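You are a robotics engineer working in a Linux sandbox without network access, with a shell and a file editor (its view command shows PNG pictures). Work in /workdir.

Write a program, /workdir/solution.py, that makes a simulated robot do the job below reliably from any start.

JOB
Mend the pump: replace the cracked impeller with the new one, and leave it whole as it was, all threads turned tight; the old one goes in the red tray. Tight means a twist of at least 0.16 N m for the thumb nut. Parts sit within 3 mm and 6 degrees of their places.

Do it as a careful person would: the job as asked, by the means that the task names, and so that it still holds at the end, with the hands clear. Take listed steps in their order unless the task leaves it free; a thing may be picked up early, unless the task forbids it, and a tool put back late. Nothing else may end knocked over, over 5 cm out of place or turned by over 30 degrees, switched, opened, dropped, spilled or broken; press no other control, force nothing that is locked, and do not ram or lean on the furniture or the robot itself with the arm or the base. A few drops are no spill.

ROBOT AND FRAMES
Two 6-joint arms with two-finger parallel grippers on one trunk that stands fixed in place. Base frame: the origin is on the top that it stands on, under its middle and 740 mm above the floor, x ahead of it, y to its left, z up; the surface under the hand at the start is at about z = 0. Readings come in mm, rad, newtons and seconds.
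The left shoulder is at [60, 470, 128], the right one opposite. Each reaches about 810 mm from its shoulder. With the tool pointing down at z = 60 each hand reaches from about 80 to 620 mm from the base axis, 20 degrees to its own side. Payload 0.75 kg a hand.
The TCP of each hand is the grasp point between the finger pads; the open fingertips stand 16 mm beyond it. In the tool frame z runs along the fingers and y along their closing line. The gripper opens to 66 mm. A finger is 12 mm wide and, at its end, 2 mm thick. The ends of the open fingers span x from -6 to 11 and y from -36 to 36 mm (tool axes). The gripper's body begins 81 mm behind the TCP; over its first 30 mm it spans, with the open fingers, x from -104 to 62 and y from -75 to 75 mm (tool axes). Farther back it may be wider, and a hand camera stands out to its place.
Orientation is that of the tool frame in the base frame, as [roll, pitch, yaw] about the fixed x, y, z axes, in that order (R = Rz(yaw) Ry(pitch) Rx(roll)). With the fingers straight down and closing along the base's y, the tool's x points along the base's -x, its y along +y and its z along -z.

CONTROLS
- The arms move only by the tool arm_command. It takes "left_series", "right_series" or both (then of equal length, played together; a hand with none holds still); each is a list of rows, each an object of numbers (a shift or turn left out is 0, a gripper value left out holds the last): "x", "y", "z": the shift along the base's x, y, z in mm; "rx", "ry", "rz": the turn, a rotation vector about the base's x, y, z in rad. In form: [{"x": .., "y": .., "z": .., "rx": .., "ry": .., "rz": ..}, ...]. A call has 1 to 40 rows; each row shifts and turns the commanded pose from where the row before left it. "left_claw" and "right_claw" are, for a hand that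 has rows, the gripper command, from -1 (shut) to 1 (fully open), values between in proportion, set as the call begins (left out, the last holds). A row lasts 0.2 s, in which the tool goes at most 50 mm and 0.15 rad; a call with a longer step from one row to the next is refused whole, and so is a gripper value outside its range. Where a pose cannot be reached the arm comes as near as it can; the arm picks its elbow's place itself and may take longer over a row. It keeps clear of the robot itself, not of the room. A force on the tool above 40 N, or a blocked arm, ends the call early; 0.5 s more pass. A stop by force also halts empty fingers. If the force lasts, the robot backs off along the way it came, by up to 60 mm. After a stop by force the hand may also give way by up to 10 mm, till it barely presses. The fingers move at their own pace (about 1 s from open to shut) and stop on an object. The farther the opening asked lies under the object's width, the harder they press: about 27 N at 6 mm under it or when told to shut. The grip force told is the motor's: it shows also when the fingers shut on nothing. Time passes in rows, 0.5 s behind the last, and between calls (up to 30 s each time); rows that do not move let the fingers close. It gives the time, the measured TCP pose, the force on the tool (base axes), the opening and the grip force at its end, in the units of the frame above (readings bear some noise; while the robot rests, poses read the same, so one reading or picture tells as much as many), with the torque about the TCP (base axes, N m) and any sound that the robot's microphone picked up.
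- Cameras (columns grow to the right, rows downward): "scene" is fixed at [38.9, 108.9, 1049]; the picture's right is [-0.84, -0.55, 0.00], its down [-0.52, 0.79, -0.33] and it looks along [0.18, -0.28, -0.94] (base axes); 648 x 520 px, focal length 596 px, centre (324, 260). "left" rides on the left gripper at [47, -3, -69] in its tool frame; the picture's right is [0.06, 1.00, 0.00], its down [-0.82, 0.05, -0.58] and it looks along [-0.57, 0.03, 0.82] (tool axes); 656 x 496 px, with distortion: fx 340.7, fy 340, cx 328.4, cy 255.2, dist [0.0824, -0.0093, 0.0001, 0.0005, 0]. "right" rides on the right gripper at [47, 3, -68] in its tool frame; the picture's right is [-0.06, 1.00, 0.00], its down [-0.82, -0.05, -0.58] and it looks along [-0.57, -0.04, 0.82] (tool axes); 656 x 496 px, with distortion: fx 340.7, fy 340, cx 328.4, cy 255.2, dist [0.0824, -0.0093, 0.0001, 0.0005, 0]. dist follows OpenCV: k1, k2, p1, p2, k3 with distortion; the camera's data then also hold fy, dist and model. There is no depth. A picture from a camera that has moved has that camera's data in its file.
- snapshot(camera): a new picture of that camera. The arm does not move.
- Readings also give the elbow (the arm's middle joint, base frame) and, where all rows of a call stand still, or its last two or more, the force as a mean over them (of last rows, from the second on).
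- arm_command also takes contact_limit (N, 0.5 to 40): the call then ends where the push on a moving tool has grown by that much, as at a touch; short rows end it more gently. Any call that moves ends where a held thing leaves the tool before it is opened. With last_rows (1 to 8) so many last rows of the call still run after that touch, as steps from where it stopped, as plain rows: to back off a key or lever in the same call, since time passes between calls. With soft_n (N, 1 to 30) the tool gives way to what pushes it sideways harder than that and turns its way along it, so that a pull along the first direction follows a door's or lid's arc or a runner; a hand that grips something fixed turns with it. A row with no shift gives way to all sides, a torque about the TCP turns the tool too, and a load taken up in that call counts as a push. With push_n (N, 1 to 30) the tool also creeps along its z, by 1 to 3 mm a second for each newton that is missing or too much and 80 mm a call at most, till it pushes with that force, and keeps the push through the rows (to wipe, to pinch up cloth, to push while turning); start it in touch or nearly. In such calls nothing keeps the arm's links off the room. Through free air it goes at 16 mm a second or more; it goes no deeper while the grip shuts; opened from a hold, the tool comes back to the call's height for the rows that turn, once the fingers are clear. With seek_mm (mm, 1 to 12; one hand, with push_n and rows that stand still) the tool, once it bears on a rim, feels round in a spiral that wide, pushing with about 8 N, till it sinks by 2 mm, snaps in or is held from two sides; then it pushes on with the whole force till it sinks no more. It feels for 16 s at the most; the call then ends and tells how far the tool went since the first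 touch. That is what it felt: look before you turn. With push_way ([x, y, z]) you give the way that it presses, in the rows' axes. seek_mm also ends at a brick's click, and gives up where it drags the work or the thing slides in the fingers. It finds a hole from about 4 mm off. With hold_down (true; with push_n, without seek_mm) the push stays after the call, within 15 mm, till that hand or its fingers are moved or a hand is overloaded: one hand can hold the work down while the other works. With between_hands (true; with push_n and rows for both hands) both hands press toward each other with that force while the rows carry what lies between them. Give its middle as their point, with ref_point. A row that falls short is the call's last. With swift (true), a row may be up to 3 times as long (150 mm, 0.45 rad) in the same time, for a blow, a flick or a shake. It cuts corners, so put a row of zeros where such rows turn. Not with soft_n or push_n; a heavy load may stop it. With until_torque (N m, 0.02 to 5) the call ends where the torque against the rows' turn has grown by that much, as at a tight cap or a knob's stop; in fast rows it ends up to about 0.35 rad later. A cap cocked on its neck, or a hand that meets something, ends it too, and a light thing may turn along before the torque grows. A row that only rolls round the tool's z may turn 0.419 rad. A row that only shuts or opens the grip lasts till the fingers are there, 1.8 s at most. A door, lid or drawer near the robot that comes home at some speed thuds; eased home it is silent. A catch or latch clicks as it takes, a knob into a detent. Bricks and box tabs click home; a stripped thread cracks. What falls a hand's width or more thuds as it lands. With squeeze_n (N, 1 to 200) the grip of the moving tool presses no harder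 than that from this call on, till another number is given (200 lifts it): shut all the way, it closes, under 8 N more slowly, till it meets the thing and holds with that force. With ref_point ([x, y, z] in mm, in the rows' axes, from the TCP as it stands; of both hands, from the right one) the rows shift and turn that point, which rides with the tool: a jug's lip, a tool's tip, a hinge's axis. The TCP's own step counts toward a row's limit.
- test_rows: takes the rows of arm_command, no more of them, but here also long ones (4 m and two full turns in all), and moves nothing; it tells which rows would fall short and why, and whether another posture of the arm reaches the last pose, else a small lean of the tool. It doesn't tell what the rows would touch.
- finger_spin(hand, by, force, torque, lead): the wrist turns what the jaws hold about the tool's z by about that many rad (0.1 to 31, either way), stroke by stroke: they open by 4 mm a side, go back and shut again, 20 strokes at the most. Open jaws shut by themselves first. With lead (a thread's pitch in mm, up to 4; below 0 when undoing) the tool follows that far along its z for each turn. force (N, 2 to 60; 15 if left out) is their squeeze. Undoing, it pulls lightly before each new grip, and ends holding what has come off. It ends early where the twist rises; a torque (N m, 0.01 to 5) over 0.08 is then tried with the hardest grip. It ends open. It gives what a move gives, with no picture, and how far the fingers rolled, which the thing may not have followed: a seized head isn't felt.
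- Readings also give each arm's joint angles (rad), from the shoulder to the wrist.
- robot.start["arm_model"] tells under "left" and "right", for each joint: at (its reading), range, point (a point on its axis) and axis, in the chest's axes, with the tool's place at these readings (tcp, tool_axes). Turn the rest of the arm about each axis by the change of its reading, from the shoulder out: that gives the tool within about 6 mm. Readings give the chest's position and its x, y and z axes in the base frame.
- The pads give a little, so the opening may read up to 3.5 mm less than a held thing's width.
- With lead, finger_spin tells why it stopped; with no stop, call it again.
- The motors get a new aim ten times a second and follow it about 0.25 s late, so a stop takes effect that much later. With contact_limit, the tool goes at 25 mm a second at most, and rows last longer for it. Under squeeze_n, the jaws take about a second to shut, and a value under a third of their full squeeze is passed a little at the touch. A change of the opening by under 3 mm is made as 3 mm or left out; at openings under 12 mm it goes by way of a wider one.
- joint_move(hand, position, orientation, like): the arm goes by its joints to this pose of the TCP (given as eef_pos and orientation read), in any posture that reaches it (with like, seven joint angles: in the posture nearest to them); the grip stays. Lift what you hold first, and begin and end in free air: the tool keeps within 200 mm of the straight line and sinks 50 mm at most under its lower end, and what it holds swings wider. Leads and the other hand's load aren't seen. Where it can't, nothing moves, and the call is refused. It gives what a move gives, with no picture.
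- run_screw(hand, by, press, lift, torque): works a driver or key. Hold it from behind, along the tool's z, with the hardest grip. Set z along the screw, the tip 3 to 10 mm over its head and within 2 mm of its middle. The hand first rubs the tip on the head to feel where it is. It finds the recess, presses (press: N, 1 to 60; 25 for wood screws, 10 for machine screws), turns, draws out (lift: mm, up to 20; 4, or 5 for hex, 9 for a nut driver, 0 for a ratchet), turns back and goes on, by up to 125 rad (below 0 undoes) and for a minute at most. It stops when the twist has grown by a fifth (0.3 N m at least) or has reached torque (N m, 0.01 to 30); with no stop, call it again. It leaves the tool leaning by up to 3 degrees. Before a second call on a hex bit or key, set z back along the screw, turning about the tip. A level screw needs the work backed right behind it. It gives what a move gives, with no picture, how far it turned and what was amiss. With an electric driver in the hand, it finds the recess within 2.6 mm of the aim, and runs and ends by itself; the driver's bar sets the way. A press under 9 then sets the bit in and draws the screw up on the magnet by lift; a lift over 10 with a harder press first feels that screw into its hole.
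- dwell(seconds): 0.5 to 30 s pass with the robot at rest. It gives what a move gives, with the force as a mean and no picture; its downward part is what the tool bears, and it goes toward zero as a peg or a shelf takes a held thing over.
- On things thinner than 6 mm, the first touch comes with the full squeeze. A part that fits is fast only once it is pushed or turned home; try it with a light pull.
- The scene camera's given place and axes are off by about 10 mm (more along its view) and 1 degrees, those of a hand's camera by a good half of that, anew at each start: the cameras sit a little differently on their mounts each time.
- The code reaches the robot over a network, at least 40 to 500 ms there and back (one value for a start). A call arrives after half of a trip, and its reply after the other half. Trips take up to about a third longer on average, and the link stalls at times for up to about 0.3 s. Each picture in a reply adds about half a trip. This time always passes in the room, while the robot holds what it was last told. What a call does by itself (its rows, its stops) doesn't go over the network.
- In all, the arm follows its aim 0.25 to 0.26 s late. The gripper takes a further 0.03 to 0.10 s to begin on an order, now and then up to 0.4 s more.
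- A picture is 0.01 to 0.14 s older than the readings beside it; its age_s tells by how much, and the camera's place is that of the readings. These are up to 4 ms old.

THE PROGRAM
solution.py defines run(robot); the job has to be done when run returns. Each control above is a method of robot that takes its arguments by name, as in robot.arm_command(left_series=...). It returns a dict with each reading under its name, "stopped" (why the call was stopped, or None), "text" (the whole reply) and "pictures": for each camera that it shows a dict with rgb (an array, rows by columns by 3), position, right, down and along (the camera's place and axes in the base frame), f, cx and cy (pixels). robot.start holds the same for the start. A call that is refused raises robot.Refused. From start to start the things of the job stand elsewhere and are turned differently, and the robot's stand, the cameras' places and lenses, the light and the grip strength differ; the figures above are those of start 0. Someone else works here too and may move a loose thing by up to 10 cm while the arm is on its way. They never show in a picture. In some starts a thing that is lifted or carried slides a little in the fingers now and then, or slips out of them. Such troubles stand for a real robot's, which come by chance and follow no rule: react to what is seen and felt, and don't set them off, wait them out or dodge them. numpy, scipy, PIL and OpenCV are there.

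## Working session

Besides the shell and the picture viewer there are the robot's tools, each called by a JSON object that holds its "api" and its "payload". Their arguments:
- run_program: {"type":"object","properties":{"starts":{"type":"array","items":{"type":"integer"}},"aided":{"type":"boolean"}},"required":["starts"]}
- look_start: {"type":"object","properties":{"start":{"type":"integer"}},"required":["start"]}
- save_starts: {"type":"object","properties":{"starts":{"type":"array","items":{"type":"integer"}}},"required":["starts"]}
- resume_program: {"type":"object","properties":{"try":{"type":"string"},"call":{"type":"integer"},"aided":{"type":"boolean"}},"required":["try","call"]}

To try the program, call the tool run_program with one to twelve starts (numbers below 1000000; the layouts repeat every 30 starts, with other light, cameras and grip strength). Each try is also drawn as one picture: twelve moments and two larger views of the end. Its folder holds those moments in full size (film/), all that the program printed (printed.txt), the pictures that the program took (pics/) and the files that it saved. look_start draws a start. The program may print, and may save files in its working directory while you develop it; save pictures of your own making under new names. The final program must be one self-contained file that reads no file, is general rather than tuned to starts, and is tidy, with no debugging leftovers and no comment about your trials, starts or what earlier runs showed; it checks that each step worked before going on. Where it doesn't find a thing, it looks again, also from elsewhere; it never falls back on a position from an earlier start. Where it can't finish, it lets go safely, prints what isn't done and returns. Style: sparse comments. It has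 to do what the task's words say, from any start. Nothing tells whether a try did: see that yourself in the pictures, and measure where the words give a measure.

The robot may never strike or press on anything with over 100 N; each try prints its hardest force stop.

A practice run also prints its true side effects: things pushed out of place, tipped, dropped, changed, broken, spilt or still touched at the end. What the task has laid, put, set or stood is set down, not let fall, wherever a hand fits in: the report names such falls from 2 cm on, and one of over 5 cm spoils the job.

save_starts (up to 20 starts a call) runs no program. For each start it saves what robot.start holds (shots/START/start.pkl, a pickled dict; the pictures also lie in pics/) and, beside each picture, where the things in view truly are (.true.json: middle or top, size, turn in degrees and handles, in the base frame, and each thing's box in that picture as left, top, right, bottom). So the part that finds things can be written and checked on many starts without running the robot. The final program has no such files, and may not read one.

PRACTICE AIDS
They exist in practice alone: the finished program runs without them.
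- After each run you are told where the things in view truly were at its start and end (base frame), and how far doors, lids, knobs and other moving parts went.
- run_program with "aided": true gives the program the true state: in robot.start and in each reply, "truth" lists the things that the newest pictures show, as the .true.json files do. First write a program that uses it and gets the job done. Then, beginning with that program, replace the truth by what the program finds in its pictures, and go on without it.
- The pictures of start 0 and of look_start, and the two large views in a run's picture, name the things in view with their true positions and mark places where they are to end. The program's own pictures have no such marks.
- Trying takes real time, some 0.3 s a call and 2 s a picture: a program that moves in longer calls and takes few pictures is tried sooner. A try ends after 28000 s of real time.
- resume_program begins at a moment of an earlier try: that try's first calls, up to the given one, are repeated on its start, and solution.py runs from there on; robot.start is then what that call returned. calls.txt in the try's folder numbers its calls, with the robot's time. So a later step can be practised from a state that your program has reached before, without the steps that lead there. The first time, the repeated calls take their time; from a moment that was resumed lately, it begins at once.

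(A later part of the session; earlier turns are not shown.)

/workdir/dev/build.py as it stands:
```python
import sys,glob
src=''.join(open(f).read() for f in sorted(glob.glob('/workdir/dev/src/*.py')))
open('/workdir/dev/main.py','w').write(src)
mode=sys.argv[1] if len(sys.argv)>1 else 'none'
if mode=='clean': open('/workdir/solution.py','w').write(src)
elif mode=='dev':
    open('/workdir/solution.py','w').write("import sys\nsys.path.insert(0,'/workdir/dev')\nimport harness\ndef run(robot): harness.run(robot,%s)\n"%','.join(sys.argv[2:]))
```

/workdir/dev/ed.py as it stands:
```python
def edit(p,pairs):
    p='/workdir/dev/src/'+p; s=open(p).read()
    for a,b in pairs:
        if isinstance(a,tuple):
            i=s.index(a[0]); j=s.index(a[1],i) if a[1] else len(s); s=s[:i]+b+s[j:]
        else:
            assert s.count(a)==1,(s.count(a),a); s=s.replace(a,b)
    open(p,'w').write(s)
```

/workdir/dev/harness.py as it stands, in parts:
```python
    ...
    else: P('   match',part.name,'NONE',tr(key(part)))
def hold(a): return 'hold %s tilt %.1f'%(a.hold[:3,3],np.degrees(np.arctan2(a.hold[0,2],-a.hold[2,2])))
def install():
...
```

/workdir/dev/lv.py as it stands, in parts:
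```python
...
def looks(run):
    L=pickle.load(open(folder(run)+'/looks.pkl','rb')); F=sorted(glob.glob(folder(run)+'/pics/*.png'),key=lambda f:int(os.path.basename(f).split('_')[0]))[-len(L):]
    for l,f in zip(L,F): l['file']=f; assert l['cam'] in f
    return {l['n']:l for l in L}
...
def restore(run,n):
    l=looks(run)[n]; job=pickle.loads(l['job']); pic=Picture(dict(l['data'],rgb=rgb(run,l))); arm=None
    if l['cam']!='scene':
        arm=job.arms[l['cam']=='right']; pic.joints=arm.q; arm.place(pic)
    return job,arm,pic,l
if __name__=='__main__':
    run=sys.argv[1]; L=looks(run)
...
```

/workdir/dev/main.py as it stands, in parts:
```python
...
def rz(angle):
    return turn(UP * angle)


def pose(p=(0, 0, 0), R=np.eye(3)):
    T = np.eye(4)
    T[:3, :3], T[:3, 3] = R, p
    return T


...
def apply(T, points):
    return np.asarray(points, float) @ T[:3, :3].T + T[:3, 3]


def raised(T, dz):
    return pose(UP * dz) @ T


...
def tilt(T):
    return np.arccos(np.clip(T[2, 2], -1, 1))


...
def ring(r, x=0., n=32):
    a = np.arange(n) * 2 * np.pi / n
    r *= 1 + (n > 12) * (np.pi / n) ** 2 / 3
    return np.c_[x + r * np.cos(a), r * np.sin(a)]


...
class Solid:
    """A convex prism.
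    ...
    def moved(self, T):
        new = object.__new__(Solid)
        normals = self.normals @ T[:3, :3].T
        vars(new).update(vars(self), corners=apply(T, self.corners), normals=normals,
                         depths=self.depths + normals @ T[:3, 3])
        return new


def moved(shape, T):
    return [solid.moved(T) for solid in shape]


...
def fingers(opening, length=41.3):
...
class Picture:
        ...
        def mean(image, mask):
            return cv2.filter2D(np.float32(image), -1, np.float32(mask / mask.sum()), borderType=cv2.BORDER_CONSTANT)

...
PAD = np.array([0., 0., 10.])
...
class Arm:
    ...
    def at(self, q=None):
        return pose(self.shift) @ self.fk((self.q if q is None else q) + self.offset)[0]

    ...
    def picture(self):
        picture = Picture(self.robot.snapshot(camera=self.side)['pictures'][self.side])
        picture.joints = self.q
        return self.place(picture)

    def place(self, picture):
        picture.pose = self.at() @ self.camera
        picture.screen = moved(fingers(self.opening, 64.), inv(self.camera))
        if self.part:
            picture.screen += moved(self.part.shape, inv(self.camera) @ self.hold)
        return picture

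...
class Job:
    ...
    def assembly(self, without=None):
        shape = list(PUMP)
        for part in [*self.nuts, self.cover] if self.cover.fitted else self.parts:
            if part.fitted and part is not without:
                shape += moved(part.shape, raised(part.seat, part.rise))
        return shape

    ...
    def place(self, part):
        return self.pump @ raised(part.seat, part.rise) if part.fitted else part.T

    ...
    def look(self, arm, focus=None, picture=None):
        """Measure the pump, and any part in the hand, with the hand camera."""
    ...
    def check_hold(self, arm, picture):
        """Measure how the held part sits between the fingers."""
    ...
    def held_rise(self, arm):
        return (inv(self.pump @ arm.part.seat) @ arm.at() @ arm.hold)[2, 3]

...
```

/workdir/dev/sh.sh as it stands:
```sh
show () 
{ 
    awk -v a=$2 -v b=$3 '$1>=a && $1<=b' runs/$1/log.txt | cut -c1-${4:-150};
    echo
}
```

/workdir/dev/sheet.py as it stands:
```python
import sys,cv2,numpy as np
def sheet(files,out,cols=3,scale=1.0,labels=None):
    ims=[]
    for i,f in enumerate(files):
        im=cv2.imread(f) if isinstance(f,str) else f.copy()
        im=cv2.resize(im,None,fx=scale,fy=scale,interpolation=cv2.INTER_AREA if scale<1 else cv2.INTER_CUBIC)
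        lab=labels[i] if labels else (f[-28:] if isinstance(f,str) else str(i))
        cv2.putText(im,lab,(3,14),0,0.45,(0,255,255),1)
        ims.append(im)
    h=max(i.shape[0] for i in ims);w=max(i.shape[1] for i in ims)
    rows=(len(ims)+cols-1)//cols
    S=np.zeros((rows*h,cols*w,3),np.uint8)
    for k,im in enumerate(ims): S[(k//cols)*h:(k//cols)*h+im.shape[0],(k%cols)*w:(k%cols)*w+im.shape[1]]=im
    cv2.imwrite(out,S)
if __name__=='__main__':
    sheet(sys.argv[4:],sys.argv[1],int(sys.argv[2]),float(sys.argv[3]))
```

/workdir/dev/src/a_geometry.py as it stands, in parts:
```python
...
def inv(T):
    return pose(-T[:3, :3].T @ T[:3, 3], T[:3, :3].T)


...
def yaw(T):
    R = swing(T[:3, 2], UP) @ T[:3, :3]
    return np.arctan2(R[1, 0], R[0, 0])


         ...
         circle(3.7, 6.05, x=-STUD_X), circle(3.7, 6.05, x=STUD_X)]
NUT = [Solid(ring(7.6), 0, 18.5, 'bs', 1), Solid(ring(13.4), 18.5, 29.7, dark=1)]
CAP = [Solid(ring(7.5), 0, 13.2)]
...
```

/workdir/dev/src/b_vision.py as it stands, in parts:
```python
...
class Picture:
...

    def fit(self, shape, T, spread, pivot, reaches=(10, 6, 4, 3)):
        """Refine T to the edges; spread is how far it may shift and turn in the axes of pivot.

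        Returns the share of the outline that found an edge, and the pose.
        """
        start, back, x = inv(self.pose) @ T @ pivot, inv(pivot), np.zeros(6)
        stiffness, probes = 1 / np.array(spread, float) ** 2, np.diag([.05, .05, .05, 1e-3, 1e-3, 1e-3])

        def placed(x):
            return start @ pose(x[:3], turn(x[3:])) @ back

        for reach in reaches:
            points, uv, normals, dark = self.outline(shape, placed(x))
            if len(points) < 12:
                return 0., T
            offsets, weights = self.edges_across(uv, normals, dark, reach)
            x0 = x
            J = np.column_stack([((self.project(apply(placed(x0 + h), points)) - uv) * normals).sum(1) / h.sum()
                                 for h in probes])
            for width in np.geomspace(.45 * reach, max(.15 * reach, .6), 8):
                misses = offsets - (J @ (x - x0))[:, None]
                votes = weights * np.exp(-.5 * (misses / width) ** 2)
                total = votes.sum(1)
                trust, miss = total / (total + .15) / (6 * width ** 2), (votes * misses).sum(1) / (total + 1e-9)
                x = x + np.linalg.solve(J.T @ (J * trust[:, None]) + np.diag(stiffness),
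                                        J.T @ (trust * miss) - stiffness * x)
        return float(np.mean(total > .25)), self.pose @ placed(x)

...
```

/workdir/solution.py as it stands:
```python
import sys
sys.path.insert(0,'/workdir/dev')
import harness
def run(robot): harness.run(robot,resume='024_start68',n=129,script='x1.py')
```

```bash
cd /workdir && . dev/sh.sh; for d in runs/024_* runs/022_*; do echo "== $d"; awk '/== take off shaft cap/{f=1} /== discard/{f=0} f' $d/log.txt | grep -E 'tug|dip|heard|##|lift|grip' | cut -c1-130 | head -14; done
```

```text
== runs/024_start12
134  262   grip
135  264   lift
136  265 !! arm_command ['heard: pop']
136  265    dip -1.0 z 108.4 push -0.3 op 13.6
137  265    tug 18.0 z 125.9 push -1.2 op 13.6
143  273    dip 2.1 z 19.4 push 14.2 op 13.6
== runs/024_start60
135  256   grip
136  258   lift
137  259 !! arm_command ['heard: pop']
137  259    dip -1.0 z 106.9 push -0.3 op 13.6
138  259    tug 18.0 z 120.1 push -2.6 op 13.6
== runs/024_start61
147  330   grip
148  332   lift
149  333    dip -1.0 z 107.2 push -5.8 op 13.9
150  334 !! arm_command ['heard: pop']
150  334    tug 18.0 z 122.4 push -2.2 op 13.9
== runs/024_start64
== runs/024_start65
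158  290   grip
159  292   lift
160  293    dip -1.0 z 107.5 push -6.6 op 13.8
161  293 !! arm_command ['heard: pop']
161  293    tug 18.0 z 121.1 push -2.8 op 13.8
167  302    dip 2.6 z 19.4 push 12.9 op 13.8
== runs/024_start66
141  300   grip
142  302   lift
143  302    dip -1.0 z 108.8 push -7.2 op 14.0
144  304 !! arm_command ['heard: pop']
144  304    tug 18.0 z 124.3 push -1.8 op 14.0
150  312    dip 3.5 z 19.7 push 12.1 op 14.0
== runs/024_start67
161  354   grip
162  356   lift
163  357    dip -1.0 z 105.9 push -1.1 op 13.8
164  358 !! arm_command ['heard: pop']
164  358    tug 18.0 z 121.8 push -2.2 op 13.8
== runs/024_start68
135  264   grip
136  266 !! arm_command ['heard: pop']
136  266   lift
137  267    dip -1.0 z 107.0 push -1.5 op 13.0
138  268 !! arm_command ['heard: snap']
138  268    tug 18.0 z 117.3 push -9.6 op 13.0
141  272 ## Trouble: the pump comes up with the shaft cap.
152  287   grip
153  288   lift
154  289    dip -1.0 z 109.6 push -6.4 op 13.5
155  290    tug 25.0 z 122.2 push -10.2 op 13.5
158  294 ## Trouble: the pump comes up with the shaft cap.
169  309   grip
170  311   lift
== runs/024_start69
138  266   grip
139  268   lift
140  268    dip -1.0 z 107.9 push -3.8 op 13.9
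141  269 !! arm_command ['heard: pop']
141  269    tug 18.0 z 122.5 push -2.9 op 13.9
147  277    dip 2.7 z 20.2 push 17.6 op 13.9
== runs/024_start71
135  274   grip
136  276   lift
137  276    dip -1.0 z 107.5 push -5.6 op 14.0
138  277 !! arm_command ['heard: pop']
138  277    tug 18.0 z 122.9 push -2.4 op 14.0
== runs/024_start73
160  365   grip
161  367   lift
162  368    dip -1.0 z 106.2 push -5.0 op 13.4
163  369 !! arm_command ['heard: pop']
163  369    tug 18.0 z 120.4 push -1.7 op 13.4
169  384    dip 2.0 z 17.8 push 14.0 op 13.4
== runs/024_start74
146  269   grip
147  271   lift
148  272    dip -1.0 z 106.8 push 1.9 op 13.6
149  273 !! arm_command ['heard: pop']
149  273    tug 18.0 z 118.8 push -1.1 op 13.6
155  281    dip 2.6 z 16.8 push 3.6 op 13.6
156  282    dip 2.0 z 16.7 push 7.2 op 13.6
== runs/022_start10
== runs/022_start12
== runs/022_start18
== runs/022_start2awk: fatal: cannot open file `runs/022_start10/log.txt' for reading: No such file or directory
awk: fatal: cannot open file `runs/022_start12/log.txt' for reading: No such file or directory
awk: fatal: cannot open file `runs/022_start18/log.txt' for reading: No such file or directory
awk: fatal: cannot open file `runs/022_start2/log.txt' for reading: No such file or directory
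```

```bash
cd /workdir && . dev/sh.sh; show 024_start65 286 330 190
```

```text
286  452    move [151.9 193.8  34.3] err [ 0.2 -1.7 -0.3 -0.1 -0.1 -0.2] push 1.3
287  452    match thumb nut [151.9 192.8   0.5] yaw 111 sc 0.67 share 1.00 thumb_n[158,198,16]/145/0 thumb_n[99,134,16]/136/0
291  456    settle 4 [ 0.1 -2.7 -1.1 -0.1 -0.1 -0.3] -> [ 0.3 -0.9 -0.   0.6 -0.2  0.2]
292  457   grip
293  458   lift
294  460    move [151.  193.4  58.6] err [-0.   1.2 -1.7  0.3  0.1  0. ] push -3.7
295  460    check_hold sc 0.67 hold [-1.1  0.2 33.2] tilt -0.2 op 25.4 thumb_n[158,197,42]/144/0 thumb_n[99,134,16]/136/0
295  460   insert
296  464    travel [220.7 115.5 150.1] err [-0.3 -0.5  1.7 -0.  -0.  -0.2] push 2.4
297  464    check_hold sc 0.67 hold [-1.2  0.2 33.4] tilt -0.5 op 25.4 thumb_n[230,121,130]/151/1 thumb_n[99,134,16]/136/0
297  464    look l sc 0.74 [229.8  60.7   1.2] yaw -80.8 tilt 1.3 tcp [220.7 116.5 148.3] drain_p[243,68,49]/-80/0
298  466    move [220.  115.4 131.9] err [-0.6  0.   0.9 -0.4 -0.1 -0.1] push 1.0
299  466    check_hold sc 0.74 hold [-1.1  0.3 33.3] tilt -0.5 op 25.4 thumb_n[229,119,113]/150/1 thumb_n[99,134,16]/136/0
299  466    look l sc 0.73 [230.1  61.    1.6] yaw -80.9 tilt 2.2 tcp [220.5 115.8 130.9] drain_p[243,68,49]/-80/0
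301  468    settle 2 [-0.5  0.9  0.5 -0.6  0.1 -0.1] -> [ 0.1  0.1  0.8 -0.5 -0.1  0.4]
302  468    check_hold sc 0.73 hold [-1.1  0.4 33.3] tilt -0.5 op 25.4 thumb_n[229,120,112]/150/1 thumb_n[99,134,16]/136/0
302  468    look l sc 0.72 [229.9  61.    1.6] yaw -80.9 tilt 2.5 tcp [220.  116.7 130.6] drain_p[243,68,49]/-80/0
303  470    dip 8.4 z 125.5 push 8.0 op 25.4
304  470    check_hold sc 0.72 hold [-1.1  0.4 33.4] tilt -0.7 op 25.4 thumb_n[229,121,107]/150/0 thumb_n[99,134,16]/136/0
304  470    look l sc 0.70 [230.   60.8   1.5] yaw -81.0 tilt 2.5 tcp [220.6 117.2 125.5] drain_p[243,68,49]/-80/0
305  471    move [219.9 117.8 134.2] err [ 0.   1.2  2.6 -0.3  0.1 -0.1] push -1.8
306  471    check_hold sc 0.70 hold [-1.5  0.4 33.9] tilt -0.9 op 25.4 thumb_n[229,120,114]/150/0 thumb_n[99,134,16]/136/0
306  471    look l sc 0.70 [229.9  60.9   1.5] yaw -80.9 tilt 2.3 tcp [219.8 116.5 131.6] drain_p[243,68,49]/-80/0
307  473    dip 8.8 z 125.3 push 5.5 op 25.4
308  474    dip 3.0 z 125.3 push 10.5 op 25.4
309  474    check_hold sc 0.70 hold [-2.   0.5 34.9] tilt -1.2 op 25.4 thumb_n[228,120,108]/151/1 thumb_n[99,134,16]/136/0
309  474    look l sc 0.71 [230.1  61.    1.3] yaw -81.0 tilt 2.4 tcp [219.6 116.2 125.3] drain_p[243,68,49]/-80/0
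310  475    move [219.4 119.  135.5] err [ 0.3  1.   2.4 -0.4 -0.1  0.2] push -0.2
311  475    check_hold sc 0.71 hold [-4.3  0.5 38.6] tilt -2.2 op 25.2 thumb_n[228,122,115]/150/1 thumb_n[99,134,16]/136/0
311  475    look l sc 0.70 [229.7  60.7   0.8] yaw -80.8 tilt 1.7 tcp [219.1 117.9 133.1] drain_p[243,68,49]/-80/0
314  479    settle 3 [-0.2 -0.3  3.4 -2.2 -1.  -0.1] -> [-0.4 -0.2  1.2 -0.3  0.1 -0. ]
315  479    check_hold sc 0.41 hold [-4.3  0.5 38.6] tilt -2.2 op 25.2 thumb_n[228,122,117]/150/3 thumb_n[99,134,16]/136/0
315  479    look l sc 0.69 [229.8  61.1   0.8] yaw -80.9 tilt 1.4 tcp [218.6 119.1 135.1] drain_p[243,68,49]/-80/0
316  480    dip 7.7 z 126.8 push 0.0 op 25.2
317  481    dip 3.0 z 125.3 push 3.1 op 25.2
318  482    dip 3.0 z 125.3 push 9.0 op 25.2
319  482    check_hold sc 0.37 hold [-4.3  0.5 38.6] tilt -2.2 op 25.2 thumb_n[227,124,107]/150/1 thumb_n[99,134,16]/136/0
319  482    look l sc 0.65 [229.7  60.7   1.6] yaw -81.0 tilt 2.6 tcp [218.1 120.  125.3] drain_p[243,68,49]/-80/0
320  484    roll -2.80 at -2.78 twist 0.08 push 9.3 op 25.2
321  485   screw
322  489 !! arm_command ['heard: thud']
322  489    roll 2.80 at 2.79 twist -0.03 push -0.4 op 35.2
323  489    look l sc 0.70 [228.5  63.    0.6] yaw -80.7 tilt 0.4 tcp [219.5 120.9 125.1] drain_p[243,68,49]/-80/0
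323  489    measure thumb nut sc 0.05 None believed 5.75 thumb_n[169,241,13]/-123/90 thumb_n[99,134,16]/136/0
323  489 ## Trouble: the pump has moved under the hand.
323  489   recover
323  489   back_off
325  492    move [219.1 121.6 160.5] err [ 0.1  0.5 -0.1 -0.2 -0.1 -0.2] push -2.5
325  492   find_pump
326  496    travel [209.4 109.2 250. ] err [ 0.3 -1.5 -0.8 -0.1 -0.  -0.3] push -4.0
327  496    calibrate left 1.00 [ 55.   -0.  -70.3] [-34.9   0.4  85.9] offset [ 0.   0.1 -0.6  1.9  2.  -5.2]
327  496    look l sc 0.70 [230.   62.4  -1.2] yaw -80.6 tilt 0.8 tcp [209.3 110.2 250.9] drain_p[243,68,49]/-80/0
327  496   approach
328  501    travel [220.4 114.9 159.9] err [-1.5 -1.   2.  -0.4  0.  -0.1] push 2.5
329  501    look l sc 0.78 [228.5  62.6   0.6] yaw -80.3 tilt 0.5 tcp [222.1 115.4 158.1] drain_p[243,68,49]/-80/0
329  501    measure thumb nut sc 0.06 None believed 5.75 thumb_n[169,241,13]/-123/90 thumb_n[99,134,16]/136/0
330  503    move [220.  114.8 141. ] err [-0.7 -0.4 -0.2 -0.  -0.1 -0.1] push 1.2
```

```bash
cd /workdir && python dev/build.py && python dev/lv.py 24.65 && python dev/lv.py 24.65 3 0.8 296-320 && cat dev/an23.py
```

```text
[(3, 'work'), (4, 'work'), (6, 'survey'), (8, 'work'), (10, 'work'), (11, 'work'), (14, 'survey'), (16, 'work'), (18, 'work'), (21, 'sight'), (24, 'sight'), (36, 'sight'), (39, 'sight'), (42, 'sight'), (45, 'sight'), (48, 'sight'), (51, 'sight'), (56, 'sight'), (59, 'unscrew'), (61, 'lift'), (63, 'park'), (69, 'set_down'), (71, 'sight'), (74, 'sight'), (88, 'sight'), (93, 'sight'), (98, 'sight'), (101, 'sight'), (104, 'sight'), (111, 'sight'), (117, 'sight'), (120, 'unscrew'), (122, 'lift'), (124, 'park'), (131, 'set_down'), (133, 'sight'), (136, 'sight'), (140, 'lift'), (142, 'park'), (148, 'set_down'), (150, 'sight'),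 (153, 'sight'), (162, 'lift'), (164, 'park'), (171, 'set_down'), (174, 'arm_for'), (176, 'sight'), (180, 'sight'), (186, 'lift'), (188, 'discard'), (190, 'discard'), (196, 'set_down'), (199, 'sight'), (202, 'sight'), (208, 'take'), (210, 'insert'), (215, 'insert'), (219, 'insert'), (226, 'push_home'), (228, 'sight'), (231, 'sight'), (235, 'take'), (237, 'insert'), (240, 'insert'), (243, 'insert'), (257, 'push_home'), (259, 'sight'), (262, 'sight'), (266, 'take'), (268, 'insert'), (273, 'insert'), (277, 'insert'), (282, 'push_home'), (284, 'sight'), (287, 'sight'), (295, 'take'), (297, 'insert'), (299, 'insert'), (302, 'insert'), (304, 'insert'), (306, 'insert'), (309, 'insert'), (311, 'insert'), (315, 'insert'), (319, 'insert'), (323, 'sight'), (327, 'recover'), (329, 'sight'), (332, 'sight'), (336, 'sight'), (346, 'recover'), (348, 'sight'), (351, 'sight'), (354, 'sight'), (363, 'recover'), (365, 'sight'), (368, 'sight'), (371, 'sight'), (381, 'recover'), (383, 'sight'), (386, 'sight'), (389, 'sight'), (399, 'recover'), (401, 'sight'), (404, 'sight'), (408, 'sight')]
from lv import *
import random
runs=['24.%d'%s for s in (60,61,65,66,67,69,71,12,73,74)]+['22.2','22.10','22.18']
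random.seed(1)
data=[]
for r in runs:
    L=looks(r)
    a=[n for n,l in L.items() if 'regrip' in l['stack']]
    b=[n for n,l in L.items() if 'locate' in l['stack'] and pickle.loads(l['job']).todo[0][1].name=='thumb nut' and 'search' not in l['stack']]
    for n in random.sample(a,2)+random.sample(b,3):
        job,arm,pic,l=restore(r,n); nut=job.todo[0][1]
        if nut.fitted: job.look(arm,nut,pic); T=job.place(nut); z=T[2,3]
        else:
            f=job.match(pic,nut,[nut.T],60)
            if not f: continue
            T=f[0]; z=0.
        pic.maps={}; vars(pic).pop('slopes',0); vars(pic).pop('colours',0)
        u=pic.project(apply(inv(pic.pose)@T,[0,0,15])); data.append((pic,T,z,nut.fitted,(inv(pic.pose)@T)[2,3]))
def model(p):
    rs,z0,r,z1,rt,z2=p
    return [Solid(ring(rs),0,z0,'bs',1),Solid(ring(r),z0,z1,dark=1),Solid(ring(r),z1,z2,'ts',1,top=ring(rt))]
def ev(shape):
    S=[];Z=[]
    for pic,T,z,fit,d in data:
        s,U=pic.fit(shape,T,(3,3,2.5,.005,.005,STILL),pose(UP*15),(6,4,3)); S.append(s); Z.append(U[2,3]-z)
    return np.array(S),np.array(Z)
def show(shape):
    S,Z=ev(shape); f=np.array([d[3] for d in data]); near=np.array([d[4]<140 for d in data])
    return ' '.join('%s sc %.2f min %.2f z %.2f+-%.2f |'%(k,S[m].mean(),S[m].min(),Z[m].mean(),Z[m].std()) for k,m in (('fitted',f),('near',~f&near),('far',~f&~near)))
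def val(p):
    S,Z=ev(model(p)); return S.mean()-.05*abs(Z.mean())
print(len(data),show(NUT))
p=np.array([7.6,18.5,13.1,29,11.8,30.7]); best=val(p)
for step in (.6,.3,.15):
  for rep in range(2):
    for i in range(6):
        for sg in (1,-1):
            while True:
                q=p.copy(); q[i]+=sg*step*(.5 if i in(0,2) else 1); v=val(q)
                if v>best+5e-4: p,best=q,v
                else: break
  print(np.round(p,2).tolist(),show(model(p)),flush=True)
```

View /workdir/dev/a.png

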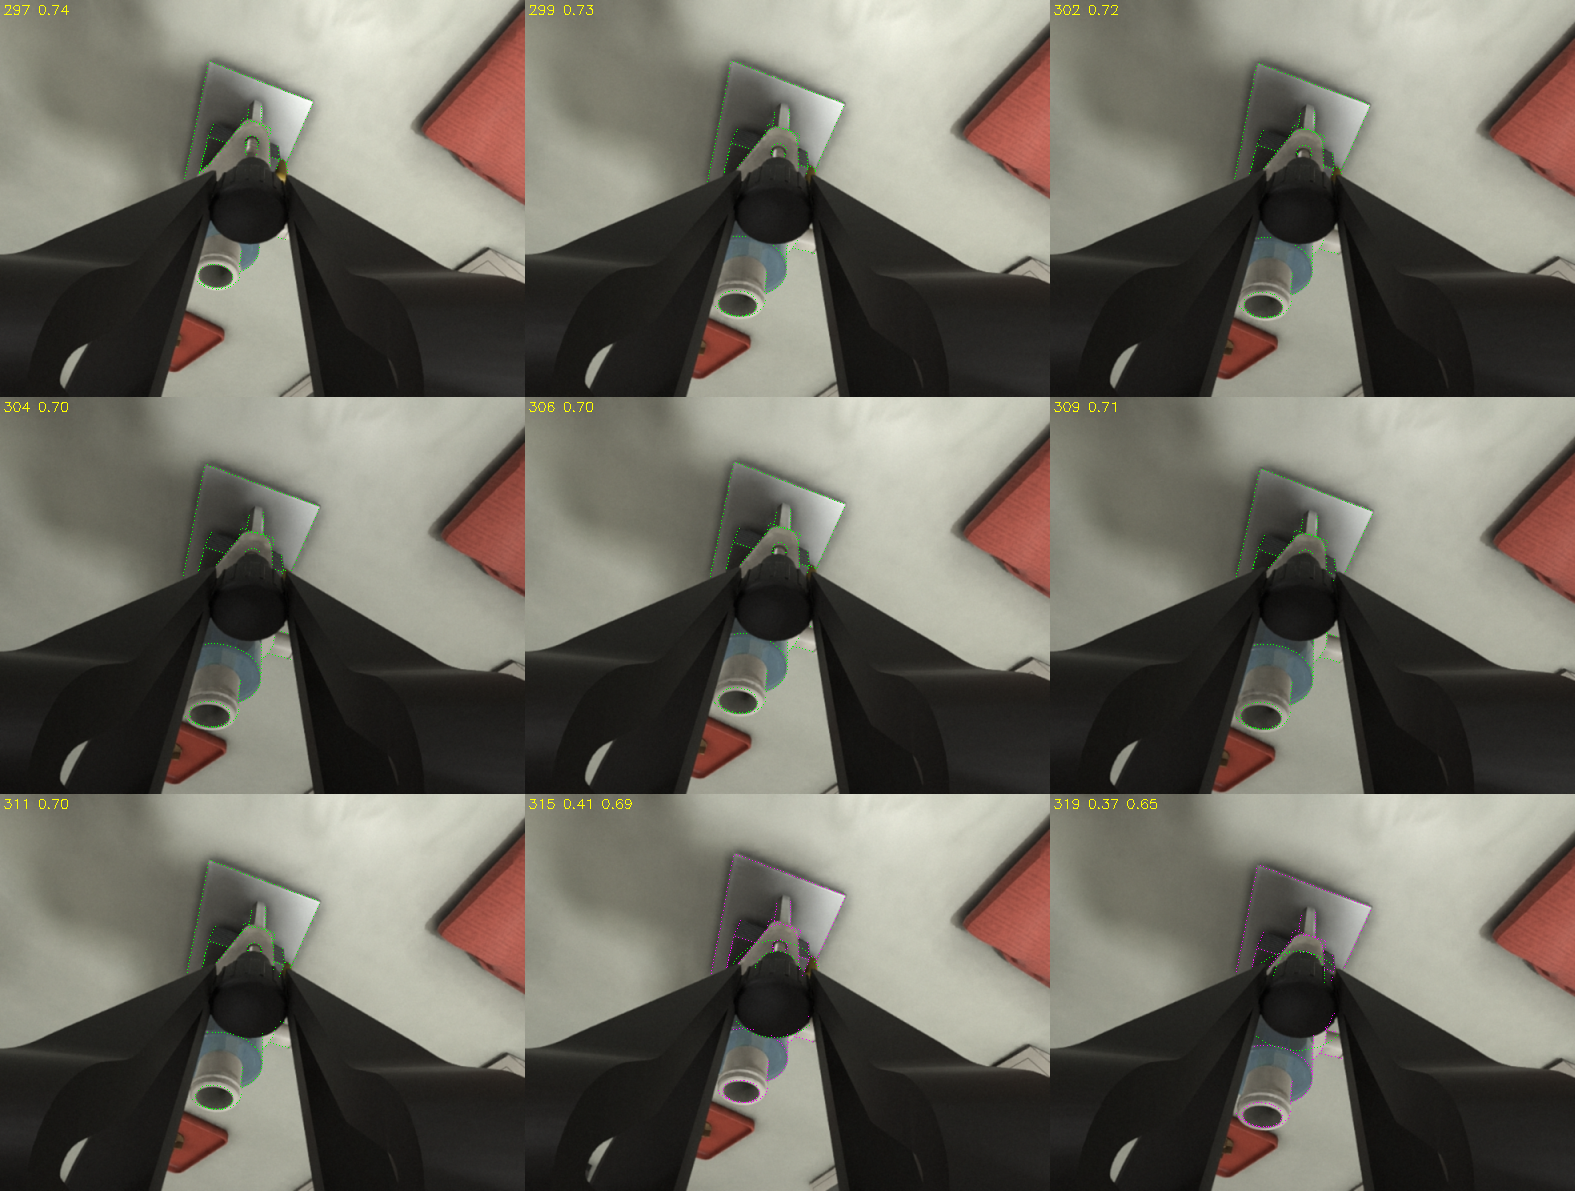

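```bash
cd /workdir/dev && python - <<'E'
from lv import *
L=looks('24.65')
for t in L[302]['truth']: print(t)
E
cd /workdir; for d in runs/024_*; do echo -n "$d: "; awk '/ insert$/{f=1;n=0} /push_home|screw$|Trouble/{if(f){printf "%d ", n+1}; f=0} f&&/ move /&&prev~/look/&&pp~/check_hold/&&ppp~/dip/{n++} {ppp=pp;pp=prev;prev=$0}' $d/log.txt; echo; done
```

```text
{'name': 'drain pump', 'centre': [243.0, 68.0, 49.0], 'size': [140.0, 90.0, 97.0], 'yaw': -80.0, 'tilt': 0, 'foot_top_z': [0.0, 97.0]}
{'name': 'new impeller', 'centre': [238.0, 67.0, 73.0], 'size': [42.0, 42.0, 31.0], 'yaw': 151.0, 'tilt': 0, 'foot_top_z': [57.0, 88.0]}
{'name': 'pump cover', 'centre': [238.0, 68.0, 100.0], 'size': [123.0, 57.0, 56.0], 'yaw': -79.0, 'tilt': 0, 'foot_top_z': [72.0, 128.0]}
{'name': 'shaft cap', 'centre': [238.0, 67.0, 96.0], 'size': [15.0, 15.0, 14.0], 'yaw': -87.0, 'tilt': 0, 'foot_top_z': [89.0, 103.0]}
{'name': 'thumb nut', 'centre': [229.0, 120.0, 112.0], 'size': [27.0, 27.0, 31.0], 'yaw': 150.0, 'tilt': 1, 'foot_top_z': [97.0, 128.0]}
{'name': 'thumb nut', 'centre': [99.0, 134.0, 16.0], 'size': [27.0, 27.0, 31.0], 'yaw': 136.0, 'tilt': 0, 'foot_top_z': [0.0, 31.0]}
{'name': 'cracked impeller', 'centre': [272.0, -222.0, 20.0], 'size': [42.0, 42.0, 31.0], 'yaw': -109.0, 'tilt': 0, 'foot_top_z': [4.0, 35.0]}
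{'name': 'red tray', 'top': [271.0, -222.0, 4.0], 'size': [114.0, 104.0], 'yaw': -102.0}
{'name': 'spares tray', 'centre': [239.0, 336.0, 7.0], 'size': [130.0, 120.0, 13.0], 'yaw': -90.0, 'tilt': 0, 'foot_top_z': [0.0, 13.0]}
{'name': 'small red t-shirt', 'centre': [446.0, 254.0, 11.0], 'corners': [[346.0, 164.0, 17.0], [549.0, 157.0, 2.0], [547.0, 349.0, 10.0], [351.0, 342.0, 19.0]], 'top_z': 34.0, 'own_corners': [[555.0, 281.0, 12.0], [555.0, 207.0, 8.0], [476.0, 188.0, 9.0], [474.0, 319.0, 11.0]], 'lies_open': 0.27, 'neck': [558.0, 259.0, 8.0]}
{'name': 'red tray', 'centre': [271.0, -222.0, 7.0], 'size': [130.0, 120.0, 13.0], 'yaw': -102.0, 'tilt': 0, 'foot_top_z': [0.0, 13.0]}
{'name': 'pump leaflet', 'centre': [604.0, -101.0, 133.0], 'size': [420.0, 193.0, 265.0], 'yaw': -89.0, 'tilt': 0, 'foot_top_z': [0.0, 265.0]}
runs/024_start12: 1 1 1 2 1 
runs/024_start60: 1 1 1 2 1 
runs/024_start61: 1 1 1 1 1 
runs/024_start64: 
runs/024_start65: 1 1 1 3 
runs/024_start66: 1 1 1 1 1 
runs/024_start67: 1 1 1 1 1 
runs/024_start68: 
runs/024_start69: 1 1 1 1 2 
runs/024_start71: 1 1 1 1 1 
runs/024_start73: 1 1 1 2 2 
runs/024_start74: 1 1 1 1 1 
```

```bash
cd /workdir/dev && cat > an24.py <<'E'
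from lv import *
import main
runs=['24.%d'%s for s in (60,61,65,66,67,69,71,12,73,74)]+['22.2','22.10','22.18']
NEW=[Solid(ring(7.6),0,19.7,'bs',1), Solid(ring(13.7),19.7,29,dark=1), Solid(ring(13.7),29,30.4,'ts',1,top=ring(13.0))]
def truth_offset(l,job,part):
    t={}
    for x in l['truth']:
        if 'centre' in x: t.setdefault(x['name'],[]).append(x)
    p=t['drain pump'][0]; P=pose(p['centre'][:2]+[0],rz(np.radians(p['yaw'])))@pose([0,-5.4,0])
    pin=apply(P,part.seat[:3,3])
    name={'cover':'pump cover'}.get(part.name,part.name)
    if name not in t: return
    c=min((np.array(x['centre']) for x in t[name]),key=lambda c:np.hypot(*(c-pin)[:2]))
    return c-pin
def seqs(runs=runs):
    for r in runs:
        L=looks(r); cur=None
        for n,l in L.items():
            s=l['stack']
            if 'fit' in s and 'lift' in s and 'push_home' not in s: cur=[n]
            elif 'insert' in s and cur: cur.append(n)
            elif cur:
                if len(cur)>1: yield r,cur
                cur=None
def replay(r,ns,prep=None):
    job=None; out=[]
    for n in ns:
        j,a,pic,l=restore(r,n)
        if job is None:
            job,arm=j,a
            if prep: prep(job,arm)
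            job.check_hold(arm,pic); continue
        arm.q,arm.opening,arm.push=a.q,a.opening,a.push; job.epoch=j.epoch; arm.place(pic)
        part=arm.part
        try: job.look(arm,part,pic)
        except Trouble: continue
        mid=apply(arm.at()@arm.hold,[0,0,part.height/2]); pin=apply(job.pump@part.seat,[0,0,part.pin-part.seat[2,3]])
        t=truth_offset(l,job,part)
        if t is None: continue
        t[2]-=part.pin-part.seat[2,3]
        e=arm.at()[:3,:3].T@((mid-pin)-t)
        h=job.held_rise(arm)-(part.pin-part.seat[2,3])
        if -2<h<14: out.append((r,n,part.name,e,np.degrees(tilt(job.pump)),arm.hold[:3,3].copy()))
    return out
def report(prep=None,names=None,verbose=False):
    rows=[]
    for r,ns in seqs():
        if names and pickle.loads(looks(r)[ns[0]]['job']).todo[0][1].name not in names: continue
        o=replay(r,ns,prep)
        if o:
            rows.append((o[0][2],np.mean([x[3] for x in o],0),np.mean([x[4] for x in o])))
            if verbose: print(r,o[0][1],o[0][2],' '.join(str(x[3]) for x in o[:4]),'tilt %.1f'%rows[-1][2],o[0][5])
    for name in sorted({r[0] for r in rows}):
        E=np.array([r[1] for r in rows if r[0]==name])
        print('%-13s n %d mean'%(name,len(E)),E.mean(0).round(2).tolist(),'sd',E.std(0).round(2).tolist(),'max',abs(E).max(0).round(1).tolist(),'tilt %.1f'%np.mean([r[2] for r in rows if r[0]==name]),flush=True)
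def newnut(job,arm):
    for n in job.nuts: n.shape=NEW; n.height=30.4
if __name__=='__main__':
    report(verbose=True)
    report(newnut,['thumb nut'])
E
time python an24.py
```

```text
24.60 194 new impeller [-1.  -0.3  0.1] [-0.4 -0.4 -0.1] tilt 0.3 [-0.1  0.3 35.5]
24.60 241 shaft cap [-0.7  0.1  1.2] [-0.4  0.7  1.1] tilt 0.6 [-0.9 -0.  19.7]
24.60 284 cover [ 1.  -0.7 -2.2] tilt 0.7 [ 0.7  0.2 56.6]
24.60 309 thumb nut [-0.3  0.3  0.1] [-0.3  0.3  0.4] [-0.1  0.6  0.5] [-0.9  0.9  2.6] tilt 0.6 [-0.8  0.1 33.4]
24.60 406 thumb nut [-1.1  0.5  0.8] tilt 1.1 [-1.1 -0.  32. ]
24.61 204 new impeller [-0.8 -0.6  0.9] tilt 0.2 [-0.3 -0.1 35.2]
24.61 232 shaft cap [-0.7 -0.   0.3] tilt 0.1 [ 0.6 -0.  19.7]
24.61 265 cover [ 0.2  0.6 -3.4] tilt 0.2 [-0.4  0.4 57. ]
24.61 290 thumb nut [0.  1.6 0.8] tilt 0.6 [-0.8 -0.1 33.6]
24.61 363 thumb nut [-0.4 -1.   0.6] tilt 0.9 [-0.2 -0.2 32.5]
24.65 215 new impeller [-1.1  0.1  0.4] tilt 0.5 [ 0.7 -0.1 36.4]
24.65 240 shaft cap [-0.6 -0.1  1.7] tilt 0.2 [ 0.1 -0.1 17.9]
24.65 273 cover [ 0.8 -0.1 -2.2] tilt 0.2 [-0.8  0.5 56.6]
24.65 299 thumb nut [-2.  -0.6  0.2] [-2.3 -1.  -0.7] [-2.7 -0.9 -0.6] [-2.4 -1.3  0.9] tilt 2.1 [-1.1  0.3 33.3]
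24.66 196 new impeller [-0.3  0.1  0.3] tilt 0.4 [-0.2  0.1 35.4]
24.66 225 shaft cap [0.2 0.8 0.7] tilt 0.4 [ 1.   0.1 19.3]
24.66 252 cover [ 0.8 -0.5 -2.7] tilt 0.3 [-0.1  0.1 56.4]
24.66 273 thumb nut [-0.5  0.7 -0.4] tilt 0.8 [-0.7  0.1 32.9]
24.66 348 thumb nut [ 1.4  0.1 -0.3] tilt 0.5 [-0.8 -0.  32.8]
24.67 217 new impeller [-0.2 -0.7 -0.2] tilt 0.2 [ 2.7 -0.  37.7]
24.67 240 shaft cap [-0.2 -0.3  0.7] [-0.2 -0.2  0.6] tilt 0.2 [ 0.1  0.2 18.9]
24.67 274 cover [-0.6 -0.  -1.3] tilt 0.3 [-0. -0. 56.]
24.67 301 thumb nut [-1.3 -0.3  1.6] tilt 0.6 [ 0.3  0.  33.5]
24.67 417 thumb nut [-0.6 -0.3  1.2] tilt 0.2 [ 0.1  0.1 33.1]
24.69 188 new impeller [-0.4 -0.8  0.9] [-0.1 -0.6  0.7] tilt 0.1 [ 1.5  0.1 35.7]
24.69 220 shaft cap [-1.1  0.7  1. ] tilt 0.2 [-1.   0.  19.1]
24.69 251 cover [ 0.4  0.3 -1.2] [ 0.4 -0.7 -2.1] tilt 0.3 [-1.2 -0.1 56.9]
24.69 277 thumb nut [-0.2  0.3  0.3] tilt 0.3 [-1.1  0.  34.6]
24.69 368 thumb nut [ 0.3 -1.3 -0.6] [ 0.  -0.9 -0.6] [ 0.4 -0.6  0.1] tilt 0.9 [-0.7  0.2 34.3]
24.71 196 new impeller [-0.4  0.1 -0.2] [-0.5 -0.4  0.5] tilt 0.3 [-0.8  0.1 35.5]
24.71 241 shaft cap [-0.2 -0.   0.6] tilt 0.5 [-1.4  0.1 18.8]
24.71 271 cover [-0.2 -0.7 -2.4] tilt 0.3 [ 0.2  0.3 56. ]
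24.71 295 thumb nut [-0.2  0.1 -0.3] [ 0.2 -0.2  0.5] tilt 0.6 [-1.   0.1 32.3]
24.71 371 thumb nut [-0.4 -0.2  0.1] tilt 0.4 [-0.5  0.  33. ]
24.12 189 new impeller [-1.1 -0.7  1.1] tilt 0.2 [ 1.2 -0.1 36.6]
24.12 215 shaft cap [-0.7 -0.3  1.2] tilt 0.2 [-0.8  0.  19.2]
24.12 245 cover [ 0.4 -0.5 -1.8] tilt 0.2 [ 0.3  0.9 58.9]
24.12 272 thumb nut [-1.4 -0.1 -0.9] [-0.9 -0.5 -1. ] [-1.8 -0.2 -0.5] tilt 1.3 [ 0.7 -0.  31.6]
24.12 360 thumb nut [-0.7 -0.6  0.8] [-0.9 -0.5  0.3] tilt 0.5 [ 0.6 -0.1 33.2]
24.73 216 new impeller [-1.1  0.3  0.5] tilt 0.4 [ 0.9 -0.  34.4]
24.73 243 shaft cap [-1.3  0.3  0.8] tilt 0.2 [ 0.6  0.2 21. ]
24.73 279 cover [ 0.5  0.  -1.5] tilt 0.1 [ 0.8  0.9 56.7]
24.73 301 thumb nut [ 1.1 -0.8  0.2] [ 1.1 -1.3 -0.4] [ 1.1 -1.1 -0.5] [ 0.7 -0.5  0.5] tilt 0.5 [-1.1  0.1 31.3]
24.73 403 thumb nut [0.  0.6 1. ] [-0.8  1.   0. ] [0.4 0.4 0.2] [-0.5  0.6  1. ] tilt 0.8 [-0.8  0.  33.9]
24.74 202 new impeller [0.1 0.1 0.2] [-0.6  0.2  0.1] tilt 0.5 [ 0.   0.3 35. ]
24.74 237 shaft cap [-0.4 -0.2  1.2] tilt 0.5 [-0.6 -0.1 17.7]
24.74 273 cover [-0.1  0.2 -2.2] tilt 0.5 [-0.3 -0.4 56.7]
24.74 301 thumb nut [-0.6 -0.5 -2. ] tilt 0.6 [ 0.7  0.2 34.3]
24.74 396 thumb nut [0.2 0.1 0.6] tilt 0.5 [-0.3 -0.2 33.2]
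22.2 204 new impeller [-0.7 -0.4  0.6] tilt 0.3 [ 0.1 -0.2 34.9]
22.2 232 shaft cap [-0.8 -1.   1.1] tilt 0.2 [-0.2 -0.1 19.4]
22.2 267 cover [-0.4 -0.5 -0.3] tilt 0.6 [-0.3  0.1 56.3]
22.2 290 thumb nut [-1.2 -0.6  0.5] tilt 0.8 [ 0.2 -0.1 35.6]
22.2 380 thumb nut [-0.1  0.9  0.5] [-0.5  1.2  0.3] tilt 0.6 [-1.2  0.1 34.6]
22.10 209 new impeller [-0.2 -0.   1.6] [-0.2  0.4  1.1] tilt 0.3 [ 2.5  0.2 34.7]
22.10 238 shaft cap [-0.7  0.3  1.4] tilt 0.2 [-1.4 -0.1 19.4]
22.10 282 cover [ 1.2 -0.9 -2.6] [ 1.  -1.  -2.7] [ 1.2  0.1 -2. ] [ 0.5 -0.2 -2.6] tilt 0.2 [ 1.3 -0.4 58.5]
22.10 325 thumb nut [-0.2  1.1  2.1] tilt 0.6 [-0.7 -0.  33.1]
22.10 426 thumb nut [-0.7  0.6 -0.1] tilt 0.9 [ 0.9  0.1 32.4]
22.18 188 new impeller [-0.9 -0.5  1. ] tilt 0.2 [ 0.9 -0.2 35.8]
22.18 213 shaft cap [-0.2 -0.5  0.8] tilt 0.2 [-0.4 -0.1 19.3]
22.18 240 cover [ 1.2 -0.3 -1.7] [ 0.9 -0.6 -1.9] tilt 0.0 [ 0.3 -0.4 57.3]
22.18 277 thumb nut [ 0.9 -1.5  0.4] tilt 0.4 [-1.4  0.1 33.2]
22.18 368 thumb nut [ 0.6 -0.9  0.7] tilt 0.5 [-0.7  0.1 33.5]
cover         n 13 mean [0.37, -0.26, -1.99] sd [0.53, 0.37, 0.72] max [1.0, 0.7, 3.4] tilt 0.3
new impeller  n 13 mean [-0.63, -0.25, 0.53] sd [0.35, 0.38, 0.45] max [1.1, 0.7, 1.4] tilt 0.3
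shaft cap     n 13 mean [-0.56, 0.01, 0.98] sd [0.4, 0.46, 0.35] max [1.3, 1.0, 1.7] tilt 0.3
thumb nut     n 25 mean [-0.36, -0.07, 0.4] sd [0.9, 0.76, 0.82] max [3.2, 1.6, 2.1] tilt 0.7
thumb nut     n 25 mean [-0.35, -0.08, 0.01] sd [0.95, 0.77, 0.84] max [3.2, 1.6, 2.4] tilt 0.7
real	1m13.724s
user	1m12.241s
sys	0m1.431s
```

```bash
cd /workdir/dev && python - <<'E'
from ed import edit
edit('a_geometry.py',[("NUT = [Solid(ring(7.6), 0, 18.5, 'bs', 1), Solid(ring(13.4), 18.5, 29.7, dark=1)]",
"NUT = [Solid(ring(7.6), 0, 19.7, 'bs', 1), Solid(ring(13.7), 19.7, 29, dark=1),\n       Solid(ring(13.7), 29, 30.4, 'ts', 1, top=ring(13))]")])
edit('b_vision.py',[("def fit(self, shape, T, spread, pivot, reaches=(10, 6, 4, 3)):","def fit(self, shape, T, spread, pivot, reaches=(10, 6, 4, 3), near=np.inf):"),
("            x0 = x\n","            x0, heed = x, 1 / (1 + (np.linalg.norm(points - pivot[:3, 3], axis=1) / near) ** 2) ** 2\n"),
("trust, miss = total / (total + .15) / (6 * width ** 2), (votes * misses).sum(1) / (total + 1e-9)","trust = heed * total / (total + .15) / (6 * width ** 2)\n                miss = (votes * misses).sum(1) / (total + 1e-9)")])
E
python build.py; cat > an25.py <<'E'
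from an24 import *
look0=Job.look
V={}
def look(self,arm,focus=None,picture=None):
    pic=look0(self,arm,focus,picture)
    self.free_fit=self.pump
    if V:
        pivot=pose([focus.seat[0,3],0,focus.pin-5])
        T=self.pump
        p=apply(T,pivot[:3,3])
        if V.get('z'): p=p+(p-pic.pose[:3,3])*(pivot[2,3]-p[2])/(p[2]-pic.pose[2,3])
        L=pose(p,rz(yaw(T)))@inv(pivot)
        s,self.pump=pic.fit(self.assembly(),L,V['spread'],pivot,V.get('reaches',(6,4,3)),V.get('near',np.inf))
    return pic
Job.look=look
import functools
for v in [dict(spread=(3,3,3,.001,.001,.05)),dict(spread=(3,3,3,.001,.001,.05),near=60),dict(spread=(3,3,.5,.001,.001,.01),near=30),dict(spread=(3,3,.2,.001,.001,.05),z=1),dict(spread=(3,3,.2,.001,.001,.02),z=1,near=40)]:
    V.clear(); V.update(v); print(v); report(newnut,['thumb nut'])
E
time python an25.py
```

```text
{'spread': (3, 3, 3, 0.001, 0.001, 0.05)}
thumb nut     n 25 mean [0.09, -0.2, 0.04] sd [0.62, 0.67, 0.93] max [1.5, 1.5, 2.0] tilt 0.1
{'spread': (3, 3, 3, 0.001, 0.001, 0.05), 'near': 60}
thumb nut     n 25 mean [-0.52, -0.16, 0.68] sd [0.81, 0.72, 0.78] max [2.6, 1.6, 2.8] tilt 0.0
{'spread': (3, 3, 0.5, 0.001, 0.001, 0.01), 'near': 30}
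thumb nut     n 25 mean [-0.39, -0.13, 0.18] sd [0.78, 0.75, 0.8] max [2.3, 1.7, 2.2] tilt 0.0
{'spread': (3, 3, 0.2, 0.001, 0.001, 0.05), 'z': 1}
thumb nut     n 25 mean [0.0, -0.11, 0.26] sd [0.68, 0.68, 0.64] max [1.4, 1.6, 2.0] tilt 0.1
{'spread': (3, 3, 0.2, 0.001, 0.001, 0.02), 'z': 1, 'near': 40}
thumb nut     n 25 mean [-0.4, -0.12, 0.28] sd [0.83, 0.76, 0.61] max [2.3, 1.6, 2.0] tilt 0.0
real	1m59.798s
user	1m58.181s
sys	0m1.736s
```

```bash
cd /workdir/dev && python - <<'E'
from ed import edit
edit('b_vision.py',[("def fit(self, shape, T, spread, pivot, reaches=(10, 6, 4, 3), near=np.inf):","def fit(self, shape, T, spread, pivot, reaches=(10, 6, 4, 3)):"),
("            x0, heed = x, 1 / (1 + (np.linalg.norm(points - pivot[:3, 3], axis=1) / near) ** 2) ** 2\n","            x0 = x\n"),
("trust = heed * total / (total + .15) / (6 * width ** 2)","trust = total / (total + .15) / (6 * width ** 2)")])
E
python build.py; cat > an25.py <<'E'
from an24 import *
look0=Job.look; hold0=Job.check_hold
V={}
def look(self,arm,focus=None,picture=None):
    pic=look0(self,arm,focus,picture)
    pivot=raised(focus.seat,15)
    L=pose(apply(self.pump,pivot[:3,3]),rz(yaw(self.pump)))@inv(pivot)
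    s,self.pump=pic.fit(self.assembly(),L,V['spread'],pivot,(6,4,3))
    return pic
def check_hold(self,arm,picture):
    if 'hs' not in V: return hold0(self,arm,picture)
    part,tool=arm.part,arm.at()
    if not hasattr(arm,'grasp'): arm.grasp=arm.hold
    picture.screen = moved(fingers(arm.opening, 64.), inv(arm.camera))
    s,T=picture.fit(part.shape,tool@arm.grasp,V['hs'],inv(arm.grasp)@pose(PAD),(6,4,3))
    SC.append(s)
    arm.hold=inv(tool)@T; arm.place(picture)
Job.look=look; Job.check_hold=check_hold
S=(3,3,1,.001,.001,.05)
for v in [dict(spread=S),dict(spread=S,hs=(.7,.7,1,.01,.02,.03)),dict(spread=S,hs=(.7,.7,.3,.005,.005,.03)),dict(spread=S,hs=(.2,.3,.2,.005,.005,.03))]:
    SC=[];V.clear(); V.update(v); print(v); report(newnut); print(np.percentile(SC or [0],[0,2,10,50]).round(2).tolist())
E
time python an25.py
```

```text
{'spread': (3, 3, 1, 0.001, 0.001, 0.05)}
cover         n 13 mean [0.42, -0.25, -1.84] sd [0.44, 0.44, 0.73] max [1.0, 1.1, 3.1] tilt 0.0
new impeller  n 13 mean [-0.69, -0.34, 0.66] sd [0.33, 0.33, 0.45] max [1.2, 0.8, 1.4] tilt 0.0
shaft cap     n 13 mean [-0.63, -0.03, 1.11] sd [0.38, 0.44, 0.31] max [1.4, 0.9, 1.8] tilt 0.0
thumb nut     n 25 mean [0.08, -0.2, 0.07] sd [0.62, 0.67, 0.9] max [1.3, 1.5, 2.0] tilt 0.1
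[0.0, 0.0, 0.0, 0.0]
{'spread': (3, 3, 1, 0.001, 0.001, 0.05), 'hs': (0.7, 0.7, 1, 0.01, 0.02, 0.03)}
cover         n 13 mean [0.46, -0.24, -1.91] sd [0.45, 0.44, 0.76] max [1.1, 1.1, 3.1] tilt 0.0
new impeller  n 13 mean [-0.59, -0.35, 0.42] sd [0.33, 0.32, 0.44] max [1.2, 0.8, 1.1] tilt 0.0
shaft cap     n 13 mean [-0.5, -0.03, 0.91] sd [0.39, 0.44, 0.33] max [1.4, 0.9, 1.9] tilt 0.0
thumb nut     n 25 mean [0.24, -0.2, -0.19] sd [0.54, 0.68, 0.8] max [1.2, 1.5, 2.0] tilt 0.1
[0.38, 0.68, 0.75, 0.84]
{'spread': (3, 3, 1, 0.001, 0.001, 0.05), 'hs': (0.7, 0.7, 0.3, 0.005, 0.005, 0.03)}
cover         n 13 mean [0.45, -0.2, -1.91] sd [0.46, 0.45, 0.78] max [1.1, 1.1, 3.1] tilt 0.0
new impeller  n 13 mean [-0.56, -0.35, 0.26] sd [0.36, 0.32, 0.44] max [1.2, 0.8, 0.9] tilt 0.0
shaft cap     n 13 mean [-0.48, -0.03, 0.86] sd [0.37, 0.44, 0.33] max [1.3, 0.9, 1.6] tilt 0.0
thumb nut     n 25 mean [0.37, -0.2, -0.37] sd [0.57, 0.69, 0.78] max [1.6, 1.5, 2.1] tilt 0.1
[0.32, 0.61, 0.73, 0.82]
{'spread': (3, 3, 1, 0.001, 0.001, 0.05), 'hs': (0.2, 0.3, 0.2, 0.005, 0.005, 0.03)}
cover         n 13 mean [0.43, -0.21, -1.89] sd [0.48, 0.45, 0.82] max [1.1, 1.1, 3.2] tilt 0.0
new impeller  n 13 mean [-0.6, -0.33, 0.35] sd [0.35, 0.31, 0.41] max [1.2, 0.8, 1.0] tilt 0.0
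shaft cap     n 13 mean [-0.42, -0.02, 0.82] sd [0.42, 0.44, 0.35] max [1.4, 0.9, 1.7] tilt 0.0
thumb nut     n 25 mean [0.44, -0.2, -0.48] sd [0.59, 0.69, 0.78] max [1.8, 1.5, 2.0] tilt 0.1
[0.33, 0.59, 0.71, 0.81]
real	3m21.817s
user	3m18.783s
sys	0m3.151s
```

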